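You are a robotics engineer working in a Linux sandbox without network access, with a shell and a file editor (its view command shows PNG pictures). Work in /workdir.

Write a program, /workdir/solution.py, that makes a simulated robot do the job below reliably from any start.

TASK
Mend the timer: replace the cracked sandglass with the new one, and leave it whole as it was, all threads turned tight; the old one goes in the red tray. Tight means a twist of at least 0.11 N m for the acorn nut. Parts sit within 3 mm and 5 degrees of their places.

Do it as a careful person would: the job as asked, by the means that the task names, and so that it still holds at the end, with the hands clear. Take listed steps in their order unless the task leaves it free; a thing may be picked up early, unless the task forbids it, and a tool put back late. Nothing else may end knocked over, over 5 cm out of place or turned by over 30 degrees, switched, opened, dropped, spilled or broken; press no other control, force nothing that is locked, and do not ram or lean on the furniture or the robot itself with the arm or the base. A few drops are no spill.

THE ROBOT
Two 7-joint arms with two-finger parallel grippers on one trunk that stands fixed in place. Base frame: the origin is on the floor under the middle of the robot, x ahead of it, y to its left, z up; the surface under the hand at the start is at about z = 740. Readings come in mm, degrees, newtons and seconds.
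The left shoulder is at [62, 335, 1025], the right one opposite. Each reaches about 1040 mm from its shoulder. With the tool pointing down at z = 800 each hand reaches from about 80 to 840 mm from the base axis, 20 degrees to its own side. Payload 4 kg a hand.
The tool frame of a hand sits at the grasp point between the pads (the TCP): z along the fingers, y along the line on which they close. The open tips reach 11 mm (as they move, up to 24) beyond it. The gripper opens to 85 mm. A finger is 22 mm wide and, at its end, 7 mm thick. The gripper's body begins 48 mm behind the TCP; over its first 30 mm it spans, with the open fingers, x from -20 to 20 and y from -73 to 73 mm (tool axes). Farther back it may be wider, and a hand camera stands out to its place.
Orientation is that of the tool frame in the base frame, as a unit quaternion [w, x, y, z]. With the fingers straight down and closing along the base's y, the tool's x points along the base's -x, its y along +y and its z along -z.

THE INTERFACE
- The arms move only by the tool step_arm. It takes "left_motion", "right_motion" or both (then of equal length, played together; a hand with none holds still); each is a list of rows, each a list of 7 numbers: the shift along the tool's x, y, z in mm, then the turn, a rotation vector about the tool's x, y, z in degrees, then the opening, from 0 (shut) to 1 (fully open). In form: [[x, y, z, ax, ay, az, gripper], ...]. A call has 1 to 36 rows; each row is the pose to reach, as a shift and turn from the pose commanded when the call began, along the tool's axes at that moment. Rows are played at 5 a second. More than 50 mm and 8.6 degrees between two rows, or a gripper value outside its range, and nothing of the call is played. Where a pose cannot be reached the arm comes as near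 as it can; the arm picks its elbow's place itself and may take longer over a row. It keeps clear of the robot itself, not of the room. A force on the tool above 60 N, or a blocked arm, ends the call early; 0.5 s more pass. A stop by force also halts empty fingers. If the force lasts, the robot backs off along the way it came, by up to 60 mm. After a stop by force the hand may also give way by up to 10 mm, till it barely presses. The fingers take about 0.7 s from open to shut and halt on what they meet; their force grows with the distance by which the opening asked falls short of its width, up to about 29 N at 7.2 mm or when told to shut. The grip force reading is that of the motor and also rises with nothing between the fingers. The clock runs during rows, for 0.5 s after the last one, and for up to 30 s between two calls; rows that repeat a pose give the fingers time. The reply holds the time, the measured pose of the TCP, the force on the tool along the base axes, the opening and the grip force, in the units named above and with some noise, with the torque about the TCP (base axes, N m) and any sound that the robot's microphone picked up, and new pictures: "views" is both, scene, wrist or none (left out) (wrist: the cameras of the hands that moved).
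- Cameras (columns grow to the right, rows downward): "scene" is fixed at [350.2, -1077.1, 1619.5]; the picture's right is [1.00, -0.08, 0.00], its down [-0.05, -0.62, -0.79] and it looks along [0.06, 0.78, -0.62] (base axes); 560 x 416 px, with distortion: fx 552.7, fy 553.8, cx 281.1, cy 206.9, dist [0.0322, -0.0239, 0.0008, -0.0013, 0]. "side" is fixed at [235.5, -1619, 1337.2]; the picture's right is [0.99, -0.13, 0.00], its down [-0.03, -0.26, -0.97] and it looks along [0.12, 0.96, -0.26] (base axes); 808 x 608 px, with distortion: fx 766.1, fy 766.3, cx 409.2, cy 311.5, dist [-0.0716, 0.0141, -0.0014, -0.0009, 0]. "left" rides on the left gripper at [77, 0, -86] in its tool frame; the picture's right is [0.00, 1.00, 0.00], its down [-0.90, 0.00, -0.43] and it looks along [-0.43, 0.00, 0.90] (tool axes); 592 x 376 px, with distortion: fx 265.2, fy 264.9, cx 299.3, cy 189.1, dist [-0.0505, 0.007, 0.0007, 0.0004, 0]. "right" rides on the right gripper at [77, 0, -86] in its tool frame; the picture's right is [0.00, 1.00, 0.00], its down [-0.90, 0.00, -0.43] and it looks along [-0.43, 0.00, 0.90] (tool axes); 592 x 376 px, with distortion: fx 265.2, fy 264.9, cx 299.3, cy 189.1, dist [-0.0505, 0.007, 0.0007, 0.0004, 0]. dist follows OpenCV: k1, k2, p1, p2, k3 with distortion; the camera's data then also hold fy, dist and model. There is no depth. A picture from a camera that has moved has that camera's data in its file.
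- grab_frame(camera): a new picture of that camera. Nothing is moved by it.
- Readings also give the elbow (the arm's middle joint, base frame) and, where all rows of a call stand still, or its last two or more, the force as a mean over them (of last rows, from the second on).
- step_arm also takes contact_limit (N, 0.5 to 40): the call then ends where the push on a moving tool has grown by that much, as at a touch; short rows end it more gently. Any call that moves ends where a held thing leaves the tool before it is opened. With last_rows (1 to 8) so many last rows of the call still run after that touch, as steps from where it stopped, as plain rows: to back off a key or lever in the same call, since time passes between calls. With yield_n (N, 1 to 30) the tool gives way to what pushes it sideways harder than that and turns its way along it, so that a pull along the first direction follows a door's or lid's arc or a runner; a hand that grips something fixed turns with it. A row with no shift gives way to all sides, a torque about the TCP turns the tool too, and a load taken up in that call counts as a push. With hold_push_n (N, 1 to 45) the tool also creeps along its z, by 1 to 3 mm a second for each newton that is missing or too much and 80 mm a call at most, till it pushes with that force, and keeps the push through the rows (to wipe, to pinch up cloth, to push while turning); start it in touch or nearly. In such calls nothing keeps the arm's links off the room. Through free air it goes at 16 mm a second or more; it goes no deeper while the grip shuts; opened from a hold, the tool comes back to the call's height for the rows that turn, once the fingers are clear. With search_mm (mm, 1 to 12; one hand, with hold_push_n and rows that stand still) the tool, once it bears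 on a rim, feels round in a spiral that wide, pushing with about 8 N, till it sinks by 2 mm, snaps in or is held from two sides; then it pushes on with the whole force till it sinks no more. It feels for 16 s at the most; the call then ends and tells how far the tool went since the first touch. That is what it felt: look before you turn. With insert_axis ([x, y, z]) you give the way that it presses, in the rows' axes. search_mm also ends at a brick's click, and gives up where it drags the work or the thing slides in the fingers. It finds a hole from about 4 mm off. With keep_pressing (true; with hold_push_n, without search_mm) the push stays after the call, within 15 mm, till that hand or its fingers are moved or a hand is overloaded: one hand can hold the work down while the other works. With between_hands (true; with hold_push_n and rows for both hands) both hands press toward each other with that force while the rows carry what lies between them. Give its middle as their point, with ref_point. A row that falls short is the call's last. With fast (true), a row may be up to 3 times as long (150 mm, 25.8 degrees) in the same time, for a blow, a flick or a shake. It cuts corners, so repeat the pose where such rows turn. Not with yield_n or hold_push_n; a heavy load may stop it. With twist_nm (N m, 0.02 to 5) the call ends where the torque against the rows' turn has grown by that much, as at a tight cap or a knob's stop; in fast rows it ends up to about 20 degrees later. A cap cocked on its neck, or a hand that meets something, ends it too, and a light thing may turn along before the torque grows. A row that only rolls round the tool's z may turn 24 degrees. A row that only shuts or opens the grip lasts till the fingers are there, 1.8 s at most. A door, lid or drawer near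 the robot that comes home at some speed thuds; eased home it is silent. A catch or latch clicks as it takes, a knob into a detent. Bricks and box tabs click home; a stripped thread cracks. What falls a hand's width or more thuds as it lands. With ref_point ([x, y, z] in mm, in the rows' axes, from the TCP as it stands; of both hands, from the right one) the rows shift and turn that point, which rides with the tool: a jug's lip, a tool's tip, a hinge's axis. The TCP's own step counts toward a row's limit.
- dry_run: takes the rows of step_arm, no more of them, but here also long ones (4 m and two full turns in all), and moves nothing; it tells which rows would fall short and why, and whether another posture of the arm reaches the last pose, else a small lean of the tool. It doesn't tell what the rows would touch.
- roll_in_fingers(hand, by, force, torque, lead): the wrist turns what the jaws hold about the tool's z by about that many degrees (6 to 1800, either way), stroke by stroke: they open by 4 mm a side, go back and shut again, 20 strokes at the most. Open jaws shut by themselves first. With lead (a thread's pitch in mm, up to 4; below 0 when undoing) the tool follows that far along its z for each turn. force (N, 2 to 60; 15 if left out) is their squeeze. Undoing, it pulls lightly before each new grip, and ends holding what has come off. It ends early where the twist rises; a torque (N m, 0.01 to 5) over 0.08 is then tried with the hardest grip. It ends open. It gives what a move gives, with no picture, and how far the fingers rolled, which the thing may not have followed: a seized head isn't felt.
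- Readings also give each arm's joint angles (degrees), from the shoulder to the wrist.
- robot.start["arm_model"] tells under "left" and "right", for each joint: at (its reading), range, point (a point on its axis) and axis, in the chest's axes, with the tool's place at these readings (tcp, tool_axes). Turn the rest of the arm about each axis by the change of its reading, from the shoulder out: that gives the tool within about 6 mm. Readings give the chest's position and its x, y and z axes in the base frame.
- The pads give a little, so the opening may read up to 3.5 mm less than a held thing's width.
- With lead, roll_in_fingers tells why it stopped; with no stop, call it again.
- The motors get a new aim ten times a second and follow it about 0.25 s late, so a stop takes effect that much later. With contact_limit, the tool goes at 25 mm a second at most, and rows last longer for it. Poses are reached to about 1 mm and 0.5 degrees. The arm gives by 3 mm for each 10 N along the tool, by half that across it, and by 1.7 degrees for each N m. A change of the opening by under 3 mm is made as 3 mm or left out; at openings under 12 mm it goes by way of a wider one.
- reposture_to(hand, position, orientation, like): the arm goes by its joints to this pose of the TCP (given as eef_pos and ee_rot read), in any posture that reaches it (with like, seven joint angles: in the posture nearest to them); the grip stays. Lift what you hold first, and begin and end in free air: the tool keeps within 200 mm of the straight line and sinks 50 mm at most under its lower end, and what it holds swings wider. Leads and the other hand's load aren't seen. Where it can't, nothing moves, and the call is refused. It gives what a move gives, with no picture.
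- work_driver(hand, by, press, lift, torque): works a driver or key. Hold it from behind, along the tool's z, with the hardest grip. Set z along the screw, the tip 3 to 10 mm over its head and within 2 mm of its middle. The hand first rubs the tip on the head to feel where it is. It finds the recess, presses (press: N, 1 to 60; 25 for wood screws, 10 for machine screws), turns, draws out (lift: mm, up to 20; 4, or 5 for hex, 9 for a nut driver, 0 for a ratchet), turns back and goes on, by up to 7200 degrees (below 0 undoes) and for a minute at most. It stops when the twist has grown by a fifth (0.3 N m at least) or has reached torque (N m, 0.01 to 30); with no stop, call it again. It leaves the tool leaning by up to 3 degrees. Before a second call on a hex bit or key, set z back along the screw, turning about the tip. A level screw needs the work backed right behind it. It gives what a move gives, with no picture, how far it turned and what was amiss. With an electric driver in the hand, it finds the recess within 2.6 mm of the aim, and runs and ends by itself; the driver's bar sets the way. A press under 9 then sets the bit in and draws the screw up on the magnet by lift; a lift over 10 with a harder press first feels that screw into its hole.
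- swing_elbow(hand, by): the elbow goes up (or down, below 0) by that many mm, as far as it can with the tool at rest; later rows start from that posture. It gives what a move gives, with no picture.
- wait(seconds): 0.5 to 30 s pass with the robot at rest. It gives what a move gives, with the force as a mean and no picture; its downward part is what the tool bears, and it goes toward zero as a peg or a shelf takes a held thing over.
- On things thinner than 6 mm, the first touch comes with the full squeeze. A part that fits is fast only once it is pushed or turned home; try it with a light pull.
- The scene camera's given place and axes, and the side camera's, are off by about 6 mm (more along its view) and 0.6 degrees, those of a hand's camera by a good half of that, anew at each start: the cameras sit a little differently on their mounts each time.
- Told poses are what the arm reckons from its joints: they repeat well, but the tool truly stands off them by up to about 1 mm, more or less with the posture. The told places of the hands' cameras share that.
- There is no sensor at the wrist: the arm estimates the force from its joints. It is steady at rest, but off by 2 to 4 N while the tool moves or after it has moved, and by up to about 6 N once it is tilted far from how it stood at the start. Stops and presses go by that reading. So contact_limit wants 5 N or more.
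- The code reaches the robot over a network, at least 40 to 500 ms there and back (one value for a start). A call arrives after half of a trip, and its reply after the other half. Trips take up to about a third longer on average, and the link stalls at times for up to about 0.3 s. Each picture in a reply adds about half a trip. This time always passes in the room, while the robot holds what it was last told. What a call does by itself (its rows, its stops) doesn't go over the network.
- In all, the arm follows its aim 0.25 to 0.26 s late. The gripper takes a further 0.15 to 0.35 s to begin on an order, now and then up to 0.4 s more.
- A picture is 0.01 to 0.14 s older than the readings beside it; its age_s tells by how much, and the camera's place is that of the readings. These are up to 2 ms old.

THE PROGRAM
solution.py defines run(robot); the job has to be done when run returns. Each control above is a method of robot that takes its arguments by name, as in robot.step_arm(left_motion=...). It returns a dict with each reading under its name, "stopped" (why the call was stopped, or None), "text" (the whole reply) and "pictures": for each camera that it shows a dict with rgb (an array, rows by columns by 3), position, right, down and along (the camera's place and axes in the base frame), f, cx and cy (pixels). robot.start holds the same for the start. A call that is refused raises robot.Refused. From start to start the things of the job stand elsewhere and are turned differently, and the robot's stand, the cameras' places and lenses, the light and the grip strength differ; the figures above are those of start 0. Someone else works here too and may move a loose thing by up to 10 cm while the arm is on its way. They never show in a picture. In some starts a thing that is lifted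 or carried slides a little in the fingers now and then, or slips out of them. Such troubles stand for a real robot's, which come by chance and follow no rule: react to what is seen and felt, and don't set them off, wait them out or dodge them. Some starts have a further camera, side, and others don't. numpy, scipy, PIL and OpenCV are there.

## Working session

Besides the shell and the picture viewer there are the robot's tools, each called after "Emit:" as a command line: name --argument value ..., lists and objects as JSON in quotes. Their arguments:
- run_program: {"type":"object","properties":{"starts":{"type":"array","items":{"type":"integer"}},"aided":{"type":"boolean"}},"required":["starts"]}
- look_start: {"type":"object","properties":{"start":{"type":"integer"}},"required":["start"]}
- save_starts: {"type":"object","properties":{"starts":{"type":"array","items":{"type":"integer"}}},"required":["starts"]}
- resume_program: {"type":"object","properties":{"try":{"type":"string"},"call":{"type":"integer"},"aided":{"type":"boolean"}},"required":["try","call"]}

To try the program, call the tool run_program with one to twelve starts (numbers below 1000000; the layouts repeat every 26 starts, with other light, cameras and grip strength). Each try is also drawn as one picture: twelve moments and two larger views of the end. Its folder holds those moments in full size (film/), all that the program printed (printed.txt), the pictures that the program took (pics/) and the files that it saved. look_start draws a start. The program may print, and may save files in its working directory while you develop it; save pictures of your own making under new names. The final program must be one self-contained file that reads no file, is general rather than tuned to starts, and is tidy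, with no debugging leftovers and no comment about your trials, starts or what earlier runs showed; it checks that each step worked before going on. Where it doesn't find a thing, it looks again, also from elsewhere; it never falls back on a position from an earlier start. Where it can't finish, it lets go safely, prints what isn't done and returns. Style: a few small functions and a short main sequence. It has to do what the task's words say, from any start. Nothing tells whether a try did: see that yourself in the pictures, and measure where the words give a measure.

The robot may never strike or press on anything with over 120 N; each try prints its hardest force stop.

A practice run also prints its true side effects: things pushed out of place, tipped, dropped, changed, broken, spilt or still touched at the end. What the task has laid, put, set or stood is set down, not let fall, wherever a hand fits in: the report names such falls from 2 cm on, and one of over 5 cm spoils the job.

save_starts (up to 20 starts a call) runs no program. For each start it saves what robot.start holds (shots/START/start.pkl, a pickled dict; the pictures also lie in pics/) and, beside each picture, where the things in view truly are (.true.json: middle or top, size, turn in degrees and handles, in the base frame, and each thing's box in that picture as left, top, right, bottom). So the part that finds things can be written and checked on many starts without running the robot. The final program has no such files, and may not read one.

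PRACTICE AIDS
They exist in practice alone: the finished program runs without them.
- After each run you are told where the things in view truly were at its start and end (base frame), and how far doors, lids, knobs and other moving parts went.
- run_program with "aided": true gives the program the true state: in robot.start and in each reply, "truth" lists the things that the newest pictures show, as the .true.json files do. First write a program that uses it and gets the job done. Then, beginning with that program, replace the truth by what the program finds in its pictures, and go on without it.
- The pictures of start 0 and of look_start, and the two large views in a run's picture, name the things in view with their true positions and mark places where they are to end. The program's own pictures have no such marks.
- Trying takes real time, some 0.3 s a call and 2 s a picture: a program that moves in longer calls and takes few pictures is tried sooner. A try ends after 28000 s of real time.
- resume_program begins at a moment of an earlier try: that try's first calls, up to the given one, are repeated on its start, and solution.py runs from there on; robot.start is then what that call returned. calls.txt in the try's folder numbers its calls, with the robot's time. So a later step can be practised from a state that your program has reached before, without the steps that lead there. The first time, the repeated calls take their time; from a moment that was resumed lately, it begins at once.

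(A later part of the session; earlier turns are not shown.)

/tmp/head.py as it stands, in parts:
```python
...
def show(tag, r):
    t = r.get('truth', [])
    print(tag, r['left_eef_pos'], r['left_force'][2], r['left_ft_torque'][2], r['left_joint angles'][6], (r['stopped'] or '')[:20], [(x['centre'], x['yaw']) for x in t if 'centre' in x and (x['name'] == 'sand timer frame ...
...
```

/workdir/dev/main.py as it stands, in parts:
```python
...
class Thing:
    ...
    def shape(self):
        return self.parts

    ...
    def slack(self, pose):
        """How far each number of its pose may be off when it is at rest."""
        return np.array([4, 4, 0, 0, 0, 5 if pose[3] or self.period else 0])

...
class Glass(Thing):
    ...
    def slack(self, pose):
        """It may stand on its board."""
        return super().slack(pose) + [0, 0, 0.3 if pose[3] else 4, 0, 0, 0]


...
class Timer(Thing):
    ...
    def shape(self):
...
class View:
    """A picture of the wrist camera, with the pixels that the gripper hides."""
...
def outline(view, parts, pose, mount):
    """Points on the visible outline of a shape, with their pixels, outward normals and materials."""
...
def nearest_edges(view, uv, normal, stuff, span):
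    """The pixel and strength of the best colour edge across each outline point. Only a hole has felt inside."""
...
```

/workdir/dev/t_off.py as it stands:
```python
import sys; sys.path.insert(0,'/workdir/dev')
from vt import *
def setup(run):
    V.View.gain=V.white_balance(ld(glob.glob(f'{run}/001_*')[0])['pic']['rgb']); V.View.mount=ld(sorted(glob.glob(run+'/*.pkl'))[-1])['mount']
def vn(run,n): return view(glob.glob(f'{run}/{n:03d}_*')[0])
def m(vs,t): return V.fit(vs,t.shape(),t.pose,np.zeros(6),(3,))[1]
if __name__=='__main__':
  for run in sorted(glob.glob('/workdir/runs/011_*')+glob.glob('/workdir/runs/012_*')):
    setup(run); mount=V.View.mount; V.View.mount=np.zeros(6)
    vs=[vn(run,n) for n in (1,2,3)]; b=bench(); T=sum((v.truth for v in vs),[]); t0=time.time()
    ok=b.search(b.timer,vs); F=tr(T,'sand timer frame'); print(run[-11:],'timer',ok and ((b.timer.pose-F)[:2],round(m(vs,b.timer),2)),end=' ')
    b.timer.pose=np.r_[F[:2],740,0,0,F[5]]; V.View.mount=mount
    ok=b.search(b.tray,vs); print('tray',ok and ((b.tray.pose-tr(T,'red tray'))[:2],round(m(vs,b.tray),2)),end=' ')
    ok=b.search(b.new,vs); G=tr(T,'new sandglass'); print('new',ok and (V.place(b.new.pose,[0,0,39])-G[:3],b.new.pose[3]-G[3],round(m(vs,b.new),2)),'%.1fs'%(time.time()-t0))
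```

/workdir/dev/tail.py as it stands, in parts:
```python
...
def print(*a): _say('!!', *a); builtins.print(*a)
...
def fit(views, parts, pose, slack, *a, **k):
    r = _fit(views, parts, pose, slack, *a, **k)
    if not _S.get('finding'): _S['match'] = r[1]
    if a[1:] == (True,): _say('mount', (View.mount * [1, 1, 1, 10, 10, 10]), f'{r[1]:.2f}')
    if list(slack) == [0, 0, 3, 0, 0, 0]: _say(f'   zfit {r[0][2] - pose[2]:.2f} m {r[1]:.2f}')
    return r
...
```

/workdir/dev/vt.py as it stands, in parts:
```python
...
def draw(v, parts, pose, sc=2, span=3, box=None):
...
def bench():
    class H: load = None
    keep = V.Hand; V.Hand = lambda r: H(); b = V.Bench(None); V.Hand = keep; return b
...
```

Emit:
run_program --starts '[30,57,58,24,73,0,1,2,3,7,8,10]' --aided true

```text
start 30: the program ran to its end; ended at 1316 s after 610 calls; force stops 0; side effects: none; picture: runs/018_start30/film.png
truly, at the start (base frame, mm): sand timer frame middle [599.0, 76.0, 823.0], turned -100.0 degrees; new sandglass middle [329.0, 328.0, 765.0], turned -99.0 degrees; timer top plate middle [599.0, 76.0, 904.0], turned -100.0 degrees; acorn nut middle [649.0, 67.0, 909.0], turned -100.0 degrees; acorn nut middle [583.0, 123.0, 909.0], turned -100.0 degrees; acorn nut middle [567.0, 38.0, 909.0], turned -100.0 degrees; cracked sandglass middle [599.0, 76.0, 823.0], turned -100.0 degrees; red tray top [437.0, -210.0, 744.0], turned -107.0 degrees; glass board middle [487.0, 255.0, 744.0], turned -88.0 degrees; red tray middle [437.0, -210.0, 755.0], turned -107.0 degrees
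truly, at the end (base frame, mm): sand timer frame middle [601.0, 70.0, 823.0], turned -103.0 degrees; new sandglass middle [602.0, 70.0, 823.0], turned -67.0 degrees; timer top plate middle [601.0, 70.0, 904.0], turned -103.0 degrees; acorn nut middle [650.0, 59.0, 909.0], turned 102.0 degrees; acorn nut middle [586.0, 118.0, 909.0], turned -101.0 degrees; acorn nut middle [567.0, 33.0, 909.0], turned 85.0 degrees; cracked sandglass middle [438.0, -211.0, 809.0], turned -85.0 degrees; red tray top [437.0, -210.0, 744.0], turned -107.0 degrees; glass board middle [487.0, 255.0, 744.0], turned -88.0 degrees
stand_new_glass: the new sandglass is not where it was
stand_new_glass: the new sandglass is not where it was
stand_new_glass: the new sandglass is not where it was
stand_new_glass: the new sandglass is not where it was
stand_new_glass: the new sandglass is not where it was
replace_plate: the top plate has moved
The timer is mended.

start 57: the program ran to its end; ended at 1142 s after 559 calls; force stops 0; side effects: none; picture: runs/018_start57/film.png
truly, at the start (base frame, mm): sand timer frame middle [377.0, 19.0, 823.0], turned -143.0 degrees; new sandglass middle [328.0, 310.0, 765.0], turned 84.0 degrees; timer top plate middle [377.0, 20.0, 904.0], turned -143.0 degrees; acorn nut middle [407.0, -21.0, 909.0], turned -143.0 degrees; acorn nut middle [396.0, 65.0, 909.0], turned -143.0 degrees; acorn nut middle [327.0, 13.0, 909.0], turned -143.0 degrees; cracked sandglass middle [377.0, 19.0, 823.0], turned -143.0 degrees; red tray top [469.0, -237.0, 744.0], turned -90.0 degrees; red tray middle [469.0, -237.0, 755.0], turned -90.0 degrees; glass board middle [482.0, 259.0, 744.0], turned -94.0 degrees
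truly, at the end (base frame, mm): sand timer frame middle [379.0, 18.0, 823.0], turned -143.0 degrees; new sandglass middle [379.0, 18.0, 823.0], turned -131.0 degrees; timer top plate middle [379.0, 19.0, 904.0], turned -143.0 degrees; acorn nut middle [409.0, -22.0, 909.0], turned -64.0 degrees; acorn nut middle [399.0, 64.0, 909.0], turned -88.0 degrees; acorn nut middle [330.0, 12.0, 909.0], turned -96.0 degrees; cracked sandglass middle [468.0, -234.0, 809.0], turned 157.0 degrees; red tray top [469.0, -237.0, 744.0], turned -90.0 degrees; glass board middle [482.0, 259.0, 744.0], turned -94.0 degrees; sand timer leaflet middle [803.0, 9.0, 873.0], turned -86.0 degrees
The timer is mended.

start 58: the program ran to its end; ended at 1214 s after 562 calls; force stops 0; side effects: none; picture: runs/018_start58/film.png
truly, at the start (base frame, mm): sand timer frame middle [510.0, -5.0, 823.0], turned -70.0 degrees; new sandglass middle [375.0, 209.0, 765.0], turned -90.0 degrees; timer top plate middle [510.0, -5.0, 904.0], turned -70.0 degrees; acorn nut middle [557.0, 12.0, 909.0], turned -70.0 degrees; acorn nut middle [472.0, 27.0, 909.0], turned -70.0 degrees; acorn nut middle [502.0, -54.0, 909.0], turned -70.0 degrees; cracked sandglass middle [510.0, -5.0, 823.0], turned -70.0 degrees; red tray top [533.0, -250.0, 744.0], turned -80.0 degrees; red tray middle [533.0, -250.0, 755.0], turned -80.0 degrees
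truly, at the end (base frame, mm): sand timer frame middle [501.0, -16.0, 823.0], turned -68.0 degrees; new sandglass middle [501.0, -17.0, 823.0], turned -107.0 degrees; timer top plate middle [501.0, -17.0, 904.0], turned -68.0 degrees; acorn nut middle [548.0, 2.0, 909.0], turned -94.0 degrees; acorn nut middle [462.0, 14.0, 909.0], turned -63.0 degrees; acorn nut middle [494.0, -66.0, 909.0], turned -72.0 degrees; cracked sandglass middle [534.0, -250.0, 809.0], turned -80.0 degrees; red tray top [533.0, -250.0, 744.0], turned -80.0 degrees; glass board middle [529.0, 195.0, 744.0], turned -83.0 degrees
The timer is mended.

start 24: the program ran to its end; ended at 1700 s after 725 calls; force stops 0; side effects: none; picture: runs/018_start24/film.png
truly, at the start (base frame, mm): sand timer frame middle [692.0, 113.0, 823.0], turned -118.0 degrees; new sandglass middle [619.0, 334.0, 813.0], turned -120.0 degrees; timer top plate middle [692.0, 113.0, 904.0], turned -118.0 degrees; acorn nut middle [736.0, 90.0, 909.0], turned -118.0 degrees; acorn nut middle [690.0, 163.0, 909.0], turned -118.0 degrees; acorn nut middle [650.0, 87.0, 909.0], turned -118.0 degrees; cracked sandglass middle [692.0, 113.0, 823.0], turned -118.0 degrees; red tray top [574.0, -109.0, 744.0], turned -120.0 degrees; red tray middle [574.0, -109.0, 755.0], turned -120.0 degrees; glass board middle [565.0, 352.0, 744.0], turned -95.0 degrees
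truly, at the end (base frame, mm): sand timer frame middle [692.0, 112.0, 823.0], turned -118.0 degrees; new sandglass middle [692.0, 112.0, 823.0], turned -119.0 degrees; timer top plate middle [693.0, 111.0, 904.0], turned -118.0 degrees; acorn nut middle [737.0, 88.0, 909.0], turned -140.0 degrees; acorn nut middle [691.0, 162.0, 909.0], turned 96.0 degrees; acorn nut middle [650.0, 85.0, 909.0], turned 120.0 degrees; cracked sandglass middle [576.0, -108.0, 809.0], turned 170.0 degrees; red tray top [574.0, -109.0, 744.0], turned -120.0 degrees; red tray middle [574.0, -109.0, 755.0], turned -120.0 degrees; glass board middle [565.0, 352.0, 744.0], turned -95.0 degrees
screw_on: the acorn nut slipped out of the fingers
screw_on: the acorn nut is not where it was
screw_on: the acorn nut does not go into its place
screw_on: the acorn nut has moved
The timer is mended.

start 73: the program ran to its end; ended at 1481 s after 646 calls; force stops 0; side effects: none; picture: runs/018_start73/film.png
truly, at the start (base frame, mm): sand timer frame middle [629.0, 29.0, 823.0], turned -104.0 degrees; new sandglass middle [383.0, 270.0, 765.0], turned -81.0 degrees; timer top plate middle [629.0, 29.0, 904.0], turned -104.0 degrees; acorn nut middle [678.0, 17.0, 909.0], turned -104.0 degrees; acorn nut middle [615.0, 77.0, 909.0], turned -104.0 degrees; acorn nut middle [594.0, -7.0, 909.0], turned -104.0 degrees; cracked sandglass middle [629.0, 29.0, 823.0], turned -104.0 degrees; red tray top [493.0, -212.0, 744.0], turned -72.0 degrees; glass board middle [535.0, 300.0, 744.0], turned -90.0 degrees
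truly, at the end (base frame, mm): sand timer frame middle [616.0, 31.0, 823.0], turned -107.0 degrees; new sandglass middle [617.0, 30.0, 823.0], turned -109.0 degrees; timer top plate middle [616.0, 30.0, 904.0], turned -107.0 degrees; acorn nut middle [664.0, 16.0, 909.0], turned 100.0 degrees; acorn nut middle [605.0, 79.0, 909.0], turned -118.0 degrees; acorn nut middle [580.0, -3.0, 909.0], turned -3.0 degrees; cracked sandglass middle [494.0, -210.0, 809.0], turned -84.0 degrees; red tray top [493.0, -212.0, 744.0], turned -72.0 degrees; glass board middle [535.0, 300.0, 744.0], turned -90.0 degrees
stand_new_glass: the new sandglass is not where it was
screw_on: the acorn nut has moved
screw_on: the acorn nut has moved
The timer is mended.

start 0: the program ran to its end; ended at 365 s after 182 calls; force stops 0; side effects: none; picture: runs/018_start0/film.png
truly, at the start (base frame, mm): sand timer frame middle [346.0, -36.0, 823.0], turned -133.0 degrees; new sandglass middle [542.0, 189.0, 813.0], turned 55.0 degrees; timer top plate middle [346.0, -36.0, 904.0], turned -133.0 degrees; acorn nut middle [382.0, -71.0, 909.0], turned -133.0 degrees; acorn nut middle [357.0, 12.0, 909.0], turned -133.0 degrees; acorn nut middle [298.0, -51.0, 909.0], turned -133.0 degrees; cracked sandglass middle [346.0, -36.0, 823.0], turned -133.0 degrees; red tray top [473.0, -296.0, 744.0], turned -90.0 degrees; red tray middle [473.0, -296.0, 755.0], turned -90.0 degrees; glass board middle [492.0, 192.0, 744.0], turned -80.0 degrees
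truly, at the end (base frame, mm): sand timer frame middle [350.0, -32.0, 823.0], turned -137.0 degrees; new sandglass middle [542.0, 189.0, 813.0], turned 55.0 degrees; timer top plate middle [350.0, -32.0, 904.0], turned -137.0 degrees; acorn nut middle [384.0, -69.0, 909.0], turned -137.0 degrees; acorn nut middle [365.0, 16.0, 909.0], turned 73.0 degrees; acorn nut middle [301.0, -43.0, 909.0], turned -137.0 degrees; cracked sandglass middle [350.0, -32.0, 823.0], turned -138.0 degrees; red tray top [473.0, -296.0, 744.0], turned -90.0 degrees; glass board middle [492.0, 192.0, 744.0], turned -80.0 degrees; red tray middle [473.0, -296.0, 755.0], turned -90.0 degrees
unscrew: injected slip
The timer is mended.

start 1: the program ran to its end; ended at 637 s after 291 calls; force stops 0; side effects: none; picture: runs/018_start1/film.png
truly, at the start (base frame, mm): sand timer frame middle [536.0, 79.0, 823.0], turned -121.0 degrees; new sandglass middle [529.0, 286.0, 813.0], turned -68.0 degrees; timer top plate middle [535.0, 79.0, 904.0], turned -121.0 degrees; acorn nut middle [579.0, 53.0, 909.0], turned -121.0 degrees; acorn nut middle [536.0, 129.0, 909.0], turned -121.0 degrees; acorn nut middle [492.0, 54.0, 909.0], turned -121.0 degrees; cracked sandglass middle [536.0, 79.0, 823.0], turned -121.0 degrees; red tray top [573.0, -187.0, 744.0], turned -67.0 degrees; red tray middle [573.0, -187.0, 755.0], turned -67.0 degrees
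truly, at the end (base frame, mm): sand timer frame middle [534.0, 87.0, 823.0], turned -121.0 degrees; new sandglass middle [529.0, 286.0, 813.0], turned -68.0 degrees; timer top plate middle [534.0, 87.0, 904.0], turned -121.0 degrees; acorn nut middle [577.0, 61.0, 909.0], turned -121.0 degrees; acorn nut middle [535.0, 137.0, 909.0], turned -45.0 degrees; acorn nut middle [491.0, 62.0, 909.0], turned -121.0 degrees; cracked sandglass middle [534.0, 87.0, 823.0], turned -121.0 degrees; red tray top [573.0, -187.0, 744.0], turned -67.0 degrees; glass board middle [555.0, 280.0, 744.0], turned -102.0 degrees
unscrew: injected slip
unscrew: the acorn nut has moved
unscrew: the acorn nut has moved
unscrew: the acorn nut has moved
unscrew: the acorn nut has moved
unscrew: the acorn nut has moved
unscrew: the acorn nut has moved
The timer is mended.

start 2: the program ran to its end; ended at 407 s after 199 calls; force stops 0; side effects: none; picture: runs/018_start2/film.png
truly, at the start (base frame, mm): sand timer frame middle [545.0, 87.0, 823.0], turned -110.0 degrees; new sandglass middle [477.0, 292.0, 813.0], turned -132.0 degrees; timer top plate middle [545.0, 87.0, 904.0], turned -110.0 degrees; acorn nut middle [592.0, 70.0, 909.0], turned -110.0 degrees; acorn nut middle [536.0, 136.0, 909.0], turned -110.0 degrees; acorn nut middle [507.0, 55.0, 909.0], turned -110.0 degrees; cracked sandglass middle [545.0, 87.0, 823.0], turned -110.0 degrees; red tray top [486.0, -148.0, 744.0], turned -71.0 degrees; red tray middle [486.0, -148.0, 755.0], turned -71.0 degrees; glass board middle [544.0, 300.0, 744.0], turned -116.0 degrees
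truly, at the end (base frame, mm): sand timer frame middle [545.0, 92.0, 823.0], turned -113.0 degrees; new sandglass middle [477.0, 292.0, 813.0], turned -132.0 degrees; timer top plate middle [545.0, 92.0, 904.0], turned -113.0 degrees; acorn nut middle [591.0, 73.0, 909.0], turned -112.0 degrees; acorn nut middle [538.0, 142.0, 909.0], turned 161.0 degrees; acorn nut middle [505.0, 62.0, 909.0], turned -112.0 degrees; cracked sandglass middle [545.0, 92.0, 823.0], turned -113.0 degrees; red tray top [486.0, -148.0, 744.0], turned -71.0 degrees; glass board middle [544.0, 300.0, 744.0], turned -116.0 degrees; red tray middle [486.0, -148.0, 755.0], turned -71.0 degrees
screw_on: injected slip
The timer is mended.

start 3: the program ran to its end; ended at 514 s after 219 calls; force stops 0; side effects: none; picture: runs/018_start3/film.png
truly, at the start (base frame, mm): sand timer frame middle [545.0, 46.0, 823.0], turned -142.0 degrees; new sandglass middle [419.0, 290.0, 813.0], turned 127.0 degrees; timer top plate middle [545.0, 46.0, 904.0], turned -142.0 degrees; acorn nut middle [576.0, 7.0, 909.0], turned -142.0 degrees; acorn nut middle [563.0, 93.0, 909.0], turned -142.0 degrees; acorn nut middle [496.0, 39.0, 909.0], turned -142.0 degrees; cracked sandglass middle [545.0, 46.0, 823.0], turned -142.0 degrees; red tray top [448.0, -200.0, 744.0], turned -80.0 degrees; glass board middle [485.0, 319.0, 744.0], turned -107.0 degrees; red tray middle [448.0, -200.0, 755.0], turned -80.0 degrees
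truly, at the end (base frame, mm): sand timer frame middle [545.0, 46.0, 823.0], turned -142.0 degrees; new sandglass middle [426.0, 290.0, 813.0], turned 126.0 degrees; timer top plate middle [545.0, 46.0, 904.0], turned -142.0 degrees; acorn nut middle [576.0, 7.0, 909.0], turned -142.0 degrees; acorn nut middle [563.0, 92.0, 909.0], turned 80.0 degrees; acorn nut middle [495.0, 39.0, 909.0], turned -142.0 degrees; cracked sandglass middle [545.0, 46.0, 823.0], turned -143.0 degrees; red tray top [448.0, -200.0, 744.0], turned -80.0 degrees; glass board middle [494.0, 320.0, 744.0], turned -107.0 degrees; sand timer leaflet middle [795.0, 198.0, 873.0], turned -95.0 degrees
screw_on: injected slip
screw_on: the acorn nut stood higher than it seemed
The timer is mended.

start 7: the program ran to its end; ended at 1151 s after 529 calls; force stops 0; side effects: none; picture: runs/018_start7/film.png
truly, at the start (base frame, mm): sand timer frame middle [517.0, 45.0, 823.0], turned -116.0 degrees; new sandglass middle [667.0, 301.0, 813.0], turned -147.0 degrees; timer top plate middle [516.0, 45.0, 904.0], turned -116.0 degrees; acorn nut middle [562.0, 23.0, 909.0], turned -116.0 degrees; acorn nut middle [513.0, 94.0, 909.0], turned -116.0 degrees; acorn nut middle [475.0, 17.0, 909.0], turned -116.0 degrees; cracked sandglass middle [517.0, 45.0, 823.0], turned -116.0 degrees; red tray top [607.0, -206.0, 744.0], turned -110.0 degrees; red tray middle [607.0, -206.0, 755.0], turned -110.0 degrees
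truly, at the end (base frame, mm): sand timer frame middle [518.0, 36.0, 823.0], turned -127.0 degrees; new sandglass middle [518.0, 35.0, 823.0], turned 85.0 degrees; timer top plate middle [518.0, 35.0, 904.0], turned -127.0 degrees; acorn nut middle [558.0, 6.0, 909.0], turned -127.0 degrees; acorn nut middle [524.0, 85.0, 909.0], turned -97.0 degrees; acorn nut middle [472.0, 16.0, 909.0], turned -123.0 degrees; cracked sandglass middle [622.0, -212.0, 809.0], turned -74.0 degrees; red tray top [607.0, -206.0, 744.0], turned -110.0 degrees
insert_new_glass: injected slip
The timer is mended.

start 8: the program ran to its end; ended at 649 s after 281 calls; force stops 0; side effects: none; picture: runs/018_start8/film.png
truly, at the start (base frame, mm): sand timer frame middle [603.0, 142.0, 823.0], turned -110.0 degrees; new sandglass middle [463.0, 398.0, 813.0], turned -96.0 degrees; timer top plate middle [602.0, 143.0, 904.0], turned -110.0 degrees; acorn nut middle [650.0, 125.0, 909.0], turned -110.0 degrees; acorn nut middle [594.0, 192.0, 909.0], turned -110.0 degrees; acorn nut middle [564.0, 110.0, 909.0], turned -110.0 degrees; cracked sandglass middle [603.0, 142.0, 823.0], turned -110.0 degrees; red tray top [519.0, -70.0, 744.0], turned -105.0 degrees; red tray middle [519.0, -70.0, 755.0], turned -105.0 degrees
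truly, at the end (base frame, mm): sand timer frame middle [603.0, 146.0, 823.0], turned -111.0 degrees; new sandglass middle [463.0, 398.0, 813.0], turned -96.0 degrees; timer top plate middle [603.0, 146.0, 904.0], turned -111.0 degrees; acorn nut middle [650.0, 128.0, 909.0], turned -111.0 degrees; acorn nut middle [596.0, 196.0, 909.0], turned 54.0 degrees; acorn nut middle [565.0, 115.0, 909.0], turned -111.0 degrees; cracked sandglass middle [603.0, 146.0, 823.0], turned -111.0 degrees; red tray top [525.0, -72.0, 744.0], turned -105.0 degrees; red tray middle [525.0, -72.0, 755.0], turned -105.0 degrees
screw_on: injected slip
screw_on: the fingers did not close on the part
screw_on: the nut is not on its stud
The timer is mended.

start 10: the program ran to its end; ended at 705 s after 321 calls; force stops 0; side effects: none; picture: runs/018_start10/film.png
truly, at the start (base frame, mm): sand timer frame middle [575.0, 24.0, 823.0], turned -77.0 degrees; new sandglass middle [423.0, 218.0, 813.0], turned -141.0 degrees; timer top plate middle [575.0, 24.0, 904.0], turned -77.0 degrees; acorn nut middle [624.0, 35.0, 909.0], turned -77.0 degrees; acorn nut middle [541.0, 60.0, 909.0], turned -77.0 degrees; acorn nut middle [561.0, -24.0, 909.0], turned -77.0 degrees; cracked sandglass middle [575.0, 24.0, 823.0], turned -77.0 degrees; red tray top [473.0, -257.0, 744.0], turned -86.0 degrees; red tray middle [473.0, -257.0, 755.0], turned -86.0 degrees; glass board middle [441.0, 218.0, 744.0], turned -97.0 degrees
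truly, at the end (base frame, mm): sand timer frame middle [578.0, 18.0, 823.0], turned -77.0 degrees; new sandglass middle [423.0, 218.0, 813.0], turned -141.0 degrees; timer top plate middle [578.0, 18.0, 904.0], turned -77.0 degrees; acorn nut middle [627.0, 29.0, 909.0], turned -52.0 degrees; acorn nut middle [544.0, 54.0, 909.0], turned -76.0 degrees; acorn nut middle [564.0, -30.0, 909.0], turned 135.0 degrees; cracked sandglass middle [579.0, 18.0, 823.0], turned -76.0 degrees; red tray top [473.0, -257.0, 744.0], turned -86.0 degrees; glass board middle [441.0, 218.0, 744.0], turned -97.0 degrees
unscrew: injected slip
unscrew: the acorn nut is nowhere to be seen
The timer is mended.
```

```bash
cd /workdir; cat runs/018_start30/log.txt | grep -v -E "zfit|room" | cut -c1-170 | sed -n 10,24p; cat runs/018_start73/log.txt | grep -v -E "zfit|room" | cut -c1-170 | sed -n 10,22p; echo; cat runs/018_start1/log.txt | grep -v -E "zfit|room" | cut -c1-170 | sed -n '/INJECT/,$p' | head -24
```

```text
38  find new sandglass 3 0 >0.30 2.2s True [366.9 323.8 766.4  90.    0.  259.2] m 0.70 err [-0.5  3.2  1.4] tilt 90
38 == stand_new_glass 30
44  #9 spot new sandglass [366.3 323.3 766.4 260.8] m 0.61 err [-1.2  1.5  1.4] tilt 90 hand [289.8 337.9 966.1] 227 -0 j3 39.6
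44  take new sandglass wrist 172 lean 0 lies True
52  find new sandglass 1 0 >0.55 1.3s False
52  #10 MISSING new sandglass m 0.22 err [-1.2  1.5  1.4] tilt 90
52 !! stand_new_glass: the new sandglass is not where it was
65  #11 spot new sandglass [366.1 322.9 766.3 260.7] m 0.59 err [-1.4  1.2  1.3] tilt 90 hand [289.3 335.7 966. ] 230 0 j3 15.8
65  take new sandglass wrist 172 lean 0 lies True
73  find new sandglass 1 0 >0.55 1.2s False
73  #12 MISSING new sandglass m 0.22 err [-1.4  1.2  1.3] tilt 90
73 !! stand_new_glass: the new sandglass is not where it was
85  #13 spot new sandglass [366.1 323.3 766.3 260.8] m 0.66 err [-1.4  1.6  1.3] tilt 90 hand [290.  335.8 964.8] 229 0 j3 15.4
85  take new sandglass wrist 172 lean 0 lies True
94  find new sandglass 1 0 >0.55 1.2s False
40  find new sandglass 3 0 >0.30 0.6s True [421.7 276.6 765.3  90.    0.  278.4] m 0.80 err [0.1 0.9 0.3] tilt 90
40 == stand_new_glass 30
46  #9 spot new sandglass [421.1 275.8 765.2 278.5] m 0.74 err [-0.4 -0.   0.2] tilt 90 hand [345.3 267.3 966.9] 140 -0 j3 6.8
46  take new sandglass wrist 197 lean 0 lies True
55  find new sandglass 1 0 >0.64 1.2s False
55  #10 spot new sandglass [421.3 276.  765.  278.4] m 0.54 err [-0.2  0.3 -0. ] tilt 90 hand [343.4 264.4 843.5] 202 0 j3 10.4
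64  #11 held new sandglass [75.9 -0.4  0.8] [766.5  90.7  -0.1] m 0.39 err [-2.2  0.4  1. ] tilt 90
78  #12 held new sandglass [75.1 -0.1  9.6] [796.7  85.5  -0.2] m 0.44 err [-1.5  2.1  0.7] tilt 82
84    stop [507.2, 597.2, 767.5] [1.2, 1.9, 1.0] stopped in row 14 (left hand): the force on the tool changed by as much as was asked; the commanded pose now l 
91  #13 spot new sandglass [536.6 525.5 765.4 202.5] m 0.73 err [-0.3  0.6  0.4] tilt 90 hand [507.2 599.7 964.3] 142 0 j3 23.2
91  take new sandglass wrist 270 lean 30.0 lies True
102  find new sandglass 1 0 >0.55 0.9s False
102  #14 MISSING new sandglass m 0.07 err [-11.3 -54.4   0.4] tilt 90

156 INJECT {'step': 'unscrew', 'what': 'nut', 'when': '62<d<100'} [502.3  22.3 965.2]
160    SOUND ['heard: thud']
162    landed [('acorn nut', [579.0, 57.0, 909.0], 0), ('acorn nut', [510.0, 8.0, 751.0], 90), ('acorn nut', [492.0, 55.0, 909.0], 0)]
162 !! unscrew: injected slip
170  find acorn nut 1 158 >0.30 0.9s False
174  find acorn nut 1 0 >0.55 0.2s True [515.2  10.9 750.5  90.    0.  153.5] m 0.81 err [ 5.5  3.4 -0.5] tilt 90
174  #20 spot acorn nut [515.2  10.9 750.5 153.5] m 0.00 err [ 5.5  3.4 -0.5] tilt 90 hand [496.4   2.4 964.1] 101 0 j3 -20.5
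176  find acorn nut 1 0 >0.58 0.3s True [513.7  10.2 750.5  90.    0.  161.7] m 0.73 err [ 3.8  2.7 -0.5] tilt 90
176  #21 spot acorn nut [513.7  10.2 750.5 161.7] m 0.48 err [ 3.8  2.7 -0.5] tilt 90 hand [516.   11.3 965.2] 109 0 j3 -18.0
176  take acorn nut wrist 107 lean 30.0 lies True
185  find acorn nut 1 0 >0.55 0.2s True [511.6   8.2 750.5  90.    0.  256.6] m 0.84 err [ 1.1  0.3 -0.5] tilt 90
185  #22 spot acorn nut [511.6   8.2 750.5 256.6] m 0.39 err [ 1.1  0.3 -0.5] tilt 90 hand [510.2  -0.5 817.8] 108 30 j3 -6.8
185 !! unscrew: the acorn nut has moved
197  #23 spot acorn nut [512.4   8.  750.5 256.6] m 0.58 err [ 2.   0.2 -0.5] tilt 90 hand [511.9   8.4 965.2] 107 -0 j3 -17.3
197  take acorn nut wrist 112 lean 30.0 lies True
205  #24 spot acorn nut [511.6   7.3 750.5 255.6] m 0.59 err [ 1.1 -0.6 -0.5] tilt 90 hand [509.6  -3.6 817.7] 113 30 j3 -5.3
210  #25 held acorn nut [-2.  -0.8 21. ] [750.5  90.    0. ] m 0.76 err [1.3 0.4 0.5] tilt 90
226  #26 held acorn nut [-1.7 -0.8 21.6] [790.   89.9   0.1] m 0.95 err [ 0.8 -0.1  0. ] tilt 90
231    stop [584.1, 444.8, 767.9] [-0.5, -0.3, 1.5] stopped in row 14 (left hand): the force on the tool changed by as much as was asked; the commanded pose now l 
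241  #27 spot acorn nut [589.1 456.5 750.5 254.4] m 0.57 err [ 0.6 -0.3 -0.5] tilt 90 hand [588.6 456.1 965.1] 249 -0 j3 30.0
241  take acorn nut wrist 151 lean 0 lies True
251  #28 spot acorn nut [588.7 457.5 750.5 254. ] m 0.83 err [ 0.3  0.6 -0.5] tilt 90 hand [588.5 456.8 840.3] 151 0 j3 4.9
257  #29 held acorn nut [-0.1  0.2 15.1] [750.5  90.    0. ] m 0.95 err [0.3 0.3 0.5] tilt 90
269  #30 held acorn nut [-0.1  0.2 15.7] [789.2  89.5   0.1] m 0.95 err [-0.3  0.4 -0.8] tilt 89
```

```bash
cd /workdir; cat runs/018_start24/log.txt | grep -v -E "room" | cut -c1-150 | sed -n '/slipped/,/into its place/p' | head -70; echo; cat runs/018_start8/log.txt | grep -v -E "room" | cut -c1-150 | sed -n '/INJECT/,/not on its stud/p' | head -50
```

```text
891 !! screw_on: the acorn nut slipped out of the fingers
904  find acorn nut 1 0 >0.55 0.2s True [605.4 246.1 750.5  90.    0.  113.7] m 0.79 err [-2.2  0.3  0.5] tilt 120
904  #86 spot acorn nut [605.4 246.1 750.5 113.7] m 0.00 err [-2.2  0.3  0.5] tilt 120 hand [507.5 235.  965. ] 300 0 j3 29.0
907  find acorn nut 1 0 >0.65 0.8s False
907  #87 spot acorn nut [605.5 246.7 750.5 111.9] m 0.55 err [-2.1  0.9  0.5] tilt 120 hand [605.7 246.1 965.4] 300 -0 j3 28.6
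907  take acorn nut wrist 211 lean 15.0 lies True
919  find acorn nut 1 0 >0.55 0.9s False
919  #88 MISSING acorn nut m 0.30 err [-2.1  0.9  0.5] tilt 120
919 !! screw_on: the acorn nut is not where it was
934  #89 spot acorn nut [605.8 246.7 750.5 109.7] m 0.57 err [-1.8  0.9  0.5] tilt 120 hand [605.4 247.3 966. ] 300 -0 j3 30.1
934  take acorn nut wrist 208 lean 15.0 lies True
945  find acorn nut 1 0 >0.59 0.9s False
945  #90 spot acorn nut [606.9 247.  750.5 104.7] m 0.49 err [-0.6  1.1  0.5] tilt 120 hand [611.  248.4 816.2] 208 15 j3 6.8
953  #91 held acorn nut [-4.3  0.2 17.6] [750.5  90.    0. ] m 0.59 err [-0.  -0.   0.5] tilt 117
968    zfit -0.13 m 0.59
968  #92 held acorn nut [-4.3  0.2 17.7] [790.2  90.3   0.3] m 0.59 err [-0.4  0.3  0.2] tilt 117
973    stop [585.6, 500.3, 766.4] [0.5, 0.0, 0.2] stopped in row 13 (left hand): the force on the tool changed by as much as was asked; the commanded 
980  find acorn nut 1 0 >0.55 0.1s True [588.  490.4 750.5   0.    0.  197.5] m 0.81 err [ 0.  -2.6  1. ] tilt 118
980  #93 spot acorn nut [588.  490.4 750.5 197.5] m 0.41 err [ 0.  -2.6  1. ] tilt 118 hand [588.8 492.  965.1] 263 -0 j3 29.6
980  take acorn nut wrist 263 lean 0 lies False
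988  find acorn nut 1 0 >0.55 0.8s False
988  #94 spot acorn nut [588.3 489.  750.5 197.5] m 0.35 err [ 0.3 -4.   1. ] tilt 118 hand [587.7 490.5 815.6] 264 0 j3 26.0
996  #95 held acorn nut [ 1.  -0.4 14.4] [750.5   0.    0. ] m 0.56 err [-0.  -3.8  1. ] tilt 118
1006    zfit 2.66 m 0.37
1006  #96 held acorn nut [ 1.  -0.4 11.7] [952.1  -0.1  -0.3] m 0.37 err [ 0.9 -3.9  3.6] tilt 118
1006  #96 spot timer [654.7 123.2 739.7  10.4] m 0.60 err [-0.3 -0.8 -0.3] tilt 0 dyaw -0.6 hand [655.5 123.2 963.8] 301 -0 j3 28.7
1010    zfit 4.75 m 0.43
1010  #97 held acorn nut [ 1.  -0.4  7. ] [935.2   0.   -0.3] m 0.43 err [ 0.2 -4.5  8.7] tilt 118
1010  find timer 1 0 >0.61 1.0s False
1010  #97 spot timer [654.9 122.9 739.8  10.3] m 0.51 err [-0.1 -1.1 -0.2] tilt 0 dyaw -0.7 hand [616.8  89.6 942.2] 305 0 j3 28.8
1013    zfit 0.88 m 0.38
1013  #98 held acorn nut [ 1.  -0.4  6.1] [924.2   0.1  -0.2] m 0.38 err [ 1.  -4.   8.7] tilt 118
1013  find timer 1 0 >0.57 1.0s False
1013  #98 spot timer [655.  123.1 739.9  10.5] m 0.47 err [-0.   0.1 -0.1] tilt 0 dyaw -0.5 hand [617.6  90.2 930.3] 305 0 j3 28.6
1018    stop [618.0, 89.5, 929.8] [-0.9, -0.5, -0.8] stopped in row 7 (left hand): the force on the tool changed by as much as was asked; the commande
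1023    zfit -0.57 m 0.26
1023  #99 held acorn nut [ 1.  -0.4  6.1] [923.7  -0.3  -0.2] m 0.26 err [4.7 0.2 8.2] tilt 118
1034    zfit -1.91 m 0.43
1034  #100 held acorn nut [ 0.9 -0.4  8. ] [956.8  -0.4   0.2] m 0.43 err [ 0.3 -5.3  7.3] tilt 118
1034  #100 spot timer [654.6 123.4 739.9  10.5] m 0.76 err [-0.4  0.4 -0.1] tilt 0 dyaw -0.5 hand [654.9 121.8 964.8] 301 -0 j3 59.4
1038    zfit 1.74 m 0.40
1038  #101 held acorn nut [ 1.  -0.4  6.3] [931.5  -0.2  -0.4] m 0.40 err [ 0.1 -4.2  8. ] tilt 118
1038  find timer 1 0 >0.64 1.0s False
1038  #101 spot timer [654.9 123.1 739.8  10.4] m 0.54 err [-0.1  0.1 -0.2] tilt 0 dyaw -0.6 hand [616.7  90.9 937.8] 305 -0 j3 60.8
1040    zfit -0.23 m 0.40
1040  #102 held acorn nut [ 0.9 -0.4  6.5] [922.8  -0.2   0.3] m 0.40 err [ 0.5 -4.3  8.3] tilt 118
1040  find timer 1 0 >0.64 1.1s False
1040  #102 spot timer [655.  123.3 739.8  10.5] m 0.54 err [-0.   0.3 -0.2] tilt 0 dyaw -0.5 hand [618.   91.8 929.3] 305 -0 j3 60.7
1045    stop [617.0, 91.2, 929.8] [-0.1, -0.3, 0.1] stopped in row 5 (left hand): the force on the tool changed by as much as was asked; the commanded
1050    zfit -0.01 m 0.27
1050  #103 held acorn nut [ 0.9 -0.4  6.5] [922.3  -0.2  -0.5] m 0.27 err [4.6 0.1 7.8] tilt 118
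1061    zfit 0.05 m 0.35
1061  #104 held acorn nut [ 0.9 -0.4  6.5] [958.   -0.   -0.2] m 0.35 err [ 0.1 -3.7  7.5] tilt 118
1061  #104 spot timer [654.7 123.1 740.   10.6] m 0.66 err [-0.3  0.1  0. ] tilt 0 dyaw -0.4 hand [654.7 123.5 964.5] 301 0 j3 55.6
1065    zfit 0.13 m 0.53
1065  #105 held acorn nut [ 0.9 -0.4  6.3] [930.9  -0.   -0.2] m 0.53 err [-0.1 -4.4  8.4] tilt 118
1065  #105 spot timer [654.9 123.1 739.8  10.4] m 0.55 err [-0.1  0.1 -0.2] tilt 0 dyaw -0.6 hand [617.5  87.8 937.2] 306 0 j3 57.0
1066    zfit 0.27 m 0.33
1066  #106 held acorn nut [ 0.9 -0.4  6.1] [923.5   0.1  -0.2] m 0.33 err [ 0.8 -4.6  8. ] tilt 118
1066  find timer 1 0 >0.59 1.0s False
1066  #106 spot timer [655.  123.  740.   10.6] m 0.49 err [-0. -0. -0.] tilt 0 dyaw -0.4 hand [617.4  88.6 929.6] 305 0 j3 56.7
1071    stop [618.0, 88.6, 929.6] [0.6, 0.8, 0.7] stopped in row 6 (left hand): the force on the tool changed by as much as was asked; the commanded p
1076    zfit 0.20 m 0.31
1076  #107 held acorn nut [ 0.9 -0.4  5.9] [923.5   0.1  -0.3] m 0.31 err [4.3 0.4 8. ] tilt 118
1088    zfit 0.10 m 0.51
1088  #108 held acorn nut [ 0.9 -0.4  5.8] [958.3   0.   -0.3] m 0.51 err [ 0.2 -3.5  8.8] tilt 118
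1088  #108 spot timer [654.8 123.  740.   10.7] m 0.61 err [-0.2  0.  -0. ] tilt 0 dyaw -0.3 hand [654.8 123.7 964.1] 301 0 j3 55.7
1091    zfit 0.14 m 0.42
1091  #109 held acorn nut [ 0.9 -0.4  5.6] [930.6  -0.5   0.1] m 0.42 err [-0.1 -4.3  9.1] tilt 118
1091  find timer 1 0 >0.60 1.1s False

214 INJECT {'step': 'screw_on', 'what': 'nut', 'when': 'z>900', 'at': [505, -90, 790]} [620.8 340.2 905.6]
229    landed [('acorn nut', [650.0, 127.0, 909.0], 0), ('acorn nut', [507.0, -91.0, 755.0], 0), ('acorn nut', [565.0, 111.0, 909.0], 0)]
229 !! screw_on: injected slip
242  find acorn nut 1 0 >0.56 0.8s False
242  #23 spot acorn nut [507.  -90.6 750.5 104.6] m 0.46 err [-0.   0.4 -4. ] tilt 0 hand [506.7 -91.6 965. ] 112 0 j3 -18.0
242  take acorn nut wrist 111 lean 0 lies False
252  find acorn nut 1 0 >0.55 0.9s False
252  #24 spot acorn nut [507.5 -90.1 750.5 104.6] m 0.30 err [ 0.5  0.9 -4. ] tilt 0 hand [508.  -90.1 815.3] 111 0 j3 -16.8
259  #25 held acorn nut [ 0.1 -0.5 17.9] [750.5   0.    0. ] m 0.49 err [ 1.4  1.9 -4. ] tilt 0
272    zfit 1.63 m 0.79
272  #26 held acorn nut [ 0.1 -0.5 16.3] [948.8   0.2  -0.2] m 0.79 err [ 0.3 -3.3 -2.7] tilt 0
272  #26 spot timer [602.5 143.1 740.1  10.1] m 0.77 err [-0.5 -0.9  0.1] tilt 0 dyaw -0.9 hand [601.8 143.8 965.1] 310 -0 j3 32.6
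275    zfit -0.05 m 0.63
275  #27 held acorn nut [ 0.1 -0.5 16.3] [930.2  -0.2   0.2] m 0.63 err [ 0.3 -3.  -2.3] tilt 0
275  #27 spot timer [602.4 142.6 739.8  10.6] m 0.70 err [-0.6 -1.4 -0.2] tilt 0 dyaw -0.4 hand [593.9 193.1 946.5] 305 -0 j3 32.4
276    zfit 0.43 m 0.81
276  #28 held acorn nut [ 0.1 -0.5 15.9] [921.    0.2  -0.2] m 0.81 err [ 0.3 -2.6 -2.5] tilt 0
276  #28 spot timer [602.3 142.4 740.1  10.5] m 0.97 err [-0.7 -1.6  0.1] tilt 0 dyaw -0.5 hand [593.8 191.5 936.9] 305 -0 j3 32.3
285    zfit -0.51 m 0.73
285  #29 held acorn nut [ 0.1 -0.5 16.4] [914.   -0.1  -0.5] m 0.73 err [ 2.4  0.1 -2.5] tilt 1
293  find timer 1 0 >0.55 0.8s False
293  #30 spot timer [602.4 142.4 739.9  10.7] m 0.39 err [-0.6 -1.6 -0.1] tilt 0 dyaw -0.3 hand [594.  191.7 926.5] 323 -0 j3 71.9
298 !! screw_on: the fingers did not close on the part
314  find timer 1 0 >0.56 1.3s False
314  #31 spot timer [602.1 142.3 739.6  10.5] m 0.46 err [-0.9 -1.7 -0.4] tilt 0 dyaw -0.5 hand [592.4 191.5 965.2] 324 0 j3 34.0
317  find timer 1 0 >0.55 1.3s False
317  #32 spot timer [602.2 142.4 739.7  10.6] m 0.43 err [-0.8 -1.6 -0.3] tilt 0 dyaw -0.4 hand [592.6 191.5 950.4] 324 -0 j3 33.6
317    zfit 0.76 m 0.08
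317 !! screw_on: the nut is not on its stud
```

```bash
cd /workdir; cat runs/018_start1/log.txt | grep -v -E "zfit|room" | cut -c1-150 | sed -n '/#30 held/,$p' | head -42; cat > /tmp/a.py <<'EOF'
import sys; sys.path.insert(0,'/workdir/dev')
from t_off import *
ims=[]
run='/workdir/runs/018_start30'; setup(run); b=bench()
for n in (9,10):
    v=vn(run,n); b.new.pose=np.array([366.3,323.3,766,90,0,260.8]); b.new.pose,mm=V.fit([v],b.new.shape(),b.new.pose,b.new.slack(b.new.pose))
    P,uv,nn,st=V.outline(v,b.new.shape(),b.new.pose,V.View.mount); e,w=V.nearest_edges(v,uv,nn,st,3); hit=w*(np.linalg.norm(e-uv,axis=1)<1.2)
    print(n,b.new.pose,{s:(int((st==s).sum()),round(hit[st==s].mean(),2)) for s in set(st)})
    ims.append(draw(v,b.new.shape(),b.new.pose,sc=2,box=(130,0,340,300)))
show(ims,2)
EOF
OMP_NUM_THREADS=1 python3 /tmp/a.py
```

```text
269  #30 held acorn nut [-0.1  0.2 15.7] [789.2  89.5   0.1] m 0.95 err [-0.3  0.4 -0.8] tilt 89
274    stop [588.5, 456.2, 765.7] [-1.0, -0.4, 1.7] stopped in row 14 (left hand): the force on the tool changed by as much as was asked; the commande
283  find acorn nut 1 0 >0.58 0.7s False
283  #31 spot acorn nut [589.9 455.8 750.5 193.4] m 0.48 err [-1.2 -0.7 -0.5] tilt 90 hand [588.3 455.8 965.2] 248 -0 j3 29.6
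283  take acorn nut wrist 270 lean 30.0 lies True
292  find acorn nut 1 0 >0.56 0.8s True [591.9 450.2 750.5   0.    0.  193.4] m 0.58 err [ 0.9 -6.8  0. ] tilt 90
292  #32 spot acorn nut [591.9 450.2 750.5 193.4] m 0.46 err [ 0.9 -6.8  0. ] tilt 90 hand [586.9 468.  818.3] 269 30 j3 19.5
292 !! unscrew: the acorn nut has moved
307  find acorn nut 1 0 >0.63 0.7s False
307  #33 spot acorn nut [592.  451.5 750.5 193.4] m 0.53 err [ 1.  -5.5  0. ] tilt 90 hand [593.3 450.1 964.5] 249 0 j3 27.8
307  take acorn nut wrist 248 lean 0 lies False
316  find acorn nut 1 0 >0.55 0.8s True [591.4 456.6 750.5  90.    0.  198.1] m 0.68 err [ 0.3  0.1 -0.5] tilt 90
316  #34 spot acorn nut [591.4 456.6 750.5 198.1] m 0.35 err [ 0.3  0.1 -0.5] tilt 90 hand [591.3 451.8 815.7] 248 0 j3 24.1
316 !! unscrew: the acorn nut has moved
330  find acorn nut 1 0 >0.61 0.6s False
330  #35 spot acorn nut [592.3 456.7 750.5 197. ] m 0.51 err [ 1.2  0.2 -0.5] tilt 90 hand [591.6 457.3 963.9] 248 0 j3 27.6
330  take acorn nut wrist 274 lean 30.0 lies True
339  find acorn nut 1 0 >0.59 0.8s True [592.2 450.3 750.5   0.    0.  199.5] m 0.62 err [ 1.2 -6.7  0. ] tilt 90
339  #36 spot acorn nut [592.2 450.3 750.5 199.5] m 0.49 err [ 1.2 -6.7  0. ] tilt 90 hand [589.3 466.8 818.1] 272 30 j3 18.4
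339 !! unscrew: the acorn nut has moved
354  find acorn nut 1 0 >0.61 0.7s False
354  #37 spot acorn nut [592.6 451.1 750.5 199.5] m 0.51 err [ 1.6 -5.9  0. ] tilt 90 hand [592.8 451.  965.7] 248 0 j3 26.9
354  take acorn nut wrist 248 lean 0 lies False
363  find acorn nut 1 0 >0.55 0.8s True [591.5 456.5 750.5  90.    0.  196. ] m 0.63 err [ 0.3  0.  -0.5] tilt 90
363  #38 spot acorn nut [591.5 456.5 750.5 196. ] m 0.35 err [ 0.3  0.  -0.5] tilt 90 hand [592.4 450.2 814.9] 249 -0 j3 23.4
363 !! unscrew: the acorn nut has moved
377  find acorn nut 1 0 >0.55 0.7s True [592.7 451.3 750.5   0.    0.  195.6] m 0.53 err [ 1.7 -5.7  0. ] tilt 90
377  #39 spot acorn nut [592.7 451.3 750.5 195.6] m 0.35 err [ 1.7 -5.7  0. ] tilt 90 hand [591.5 456.9 966.2] 248 0 j3 26.9
377  take acorn nut wrist 248 lean 0 lies False
386  find acorn nut 1 0 >0.55 0.8s True [591.4 456.5 750.5  90.    0.  196.6] m 0.59 err [ 0.3  0.  -0.5] tilt 90
386  #40 spot acorn nut [591.4 456.5 750.5 196.6] m 0.35 err [ 0.3  0.  -0.5] tilt 90 hand [593.  451.8 815.3] 249 -0 j3 23.5
386 !! unscrew: the acorn nut has moved
400  #41 spot acorn nut [592.1 456.4 750.5 196.1] m 0.57 err [ 1.  -0.1 -0.5] tilt 90 hand [591.8 456.3 965.9] 248 0 j3 27.3
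400  take acorn nut wrist 273 lean 30.0 lies True
409  find acorn nut 1 0 >0.58 0.8s False
409  #42 spot acorn nut [590.9 456.9 750.5 195.2] m 0.48 err [-0.2  0.4 -0.5] tilt 90 hand [589.1 468.2 817.5] 271 30 j3 18.1
415  #43 held acorn nut [-1.9 -0.4 21.1] [750.5  90.    0. ] m 0.88 err [-0.4  0.3  0.5] tilt 90
432  #44 held acorn nut [-1.3 -0.4 20.7] [789.8  -0.1   0.2] m 0.89 err [0.9 0.5 0.3] tilt 1
437    stop [588.0, 473.4, 762.0] [-1.7, -0.9, 0.5] stopped in row 14 (left hand): the force on the tool changed by as much as was asked; the commande
447  find acorn nut 1 0 >0.62 0.6s False
447  #45 spot acorn nut [587.9 455.  750.5  -0. ] m 0.52 err [-0.1 -0.   0. ] tilt 0 hand [587.7 456.1 965. ] 249 -0 j3 49.1
447  take acorn nut wrist 249 lean 0 lies False
9 [366.46 323.16 765.94  90.     0.   260.82] {np.str_('cork'): (52, np.float64(0.67)), np.str_('blue'): (87, np.float64(0.69))}
10 [365.14 322.34 765.89  90.     0.   260.58] {np.str_('cork'): (45, np.float64(0.21)), np.str_('blue'): (118, np.float64(0.5))}
```

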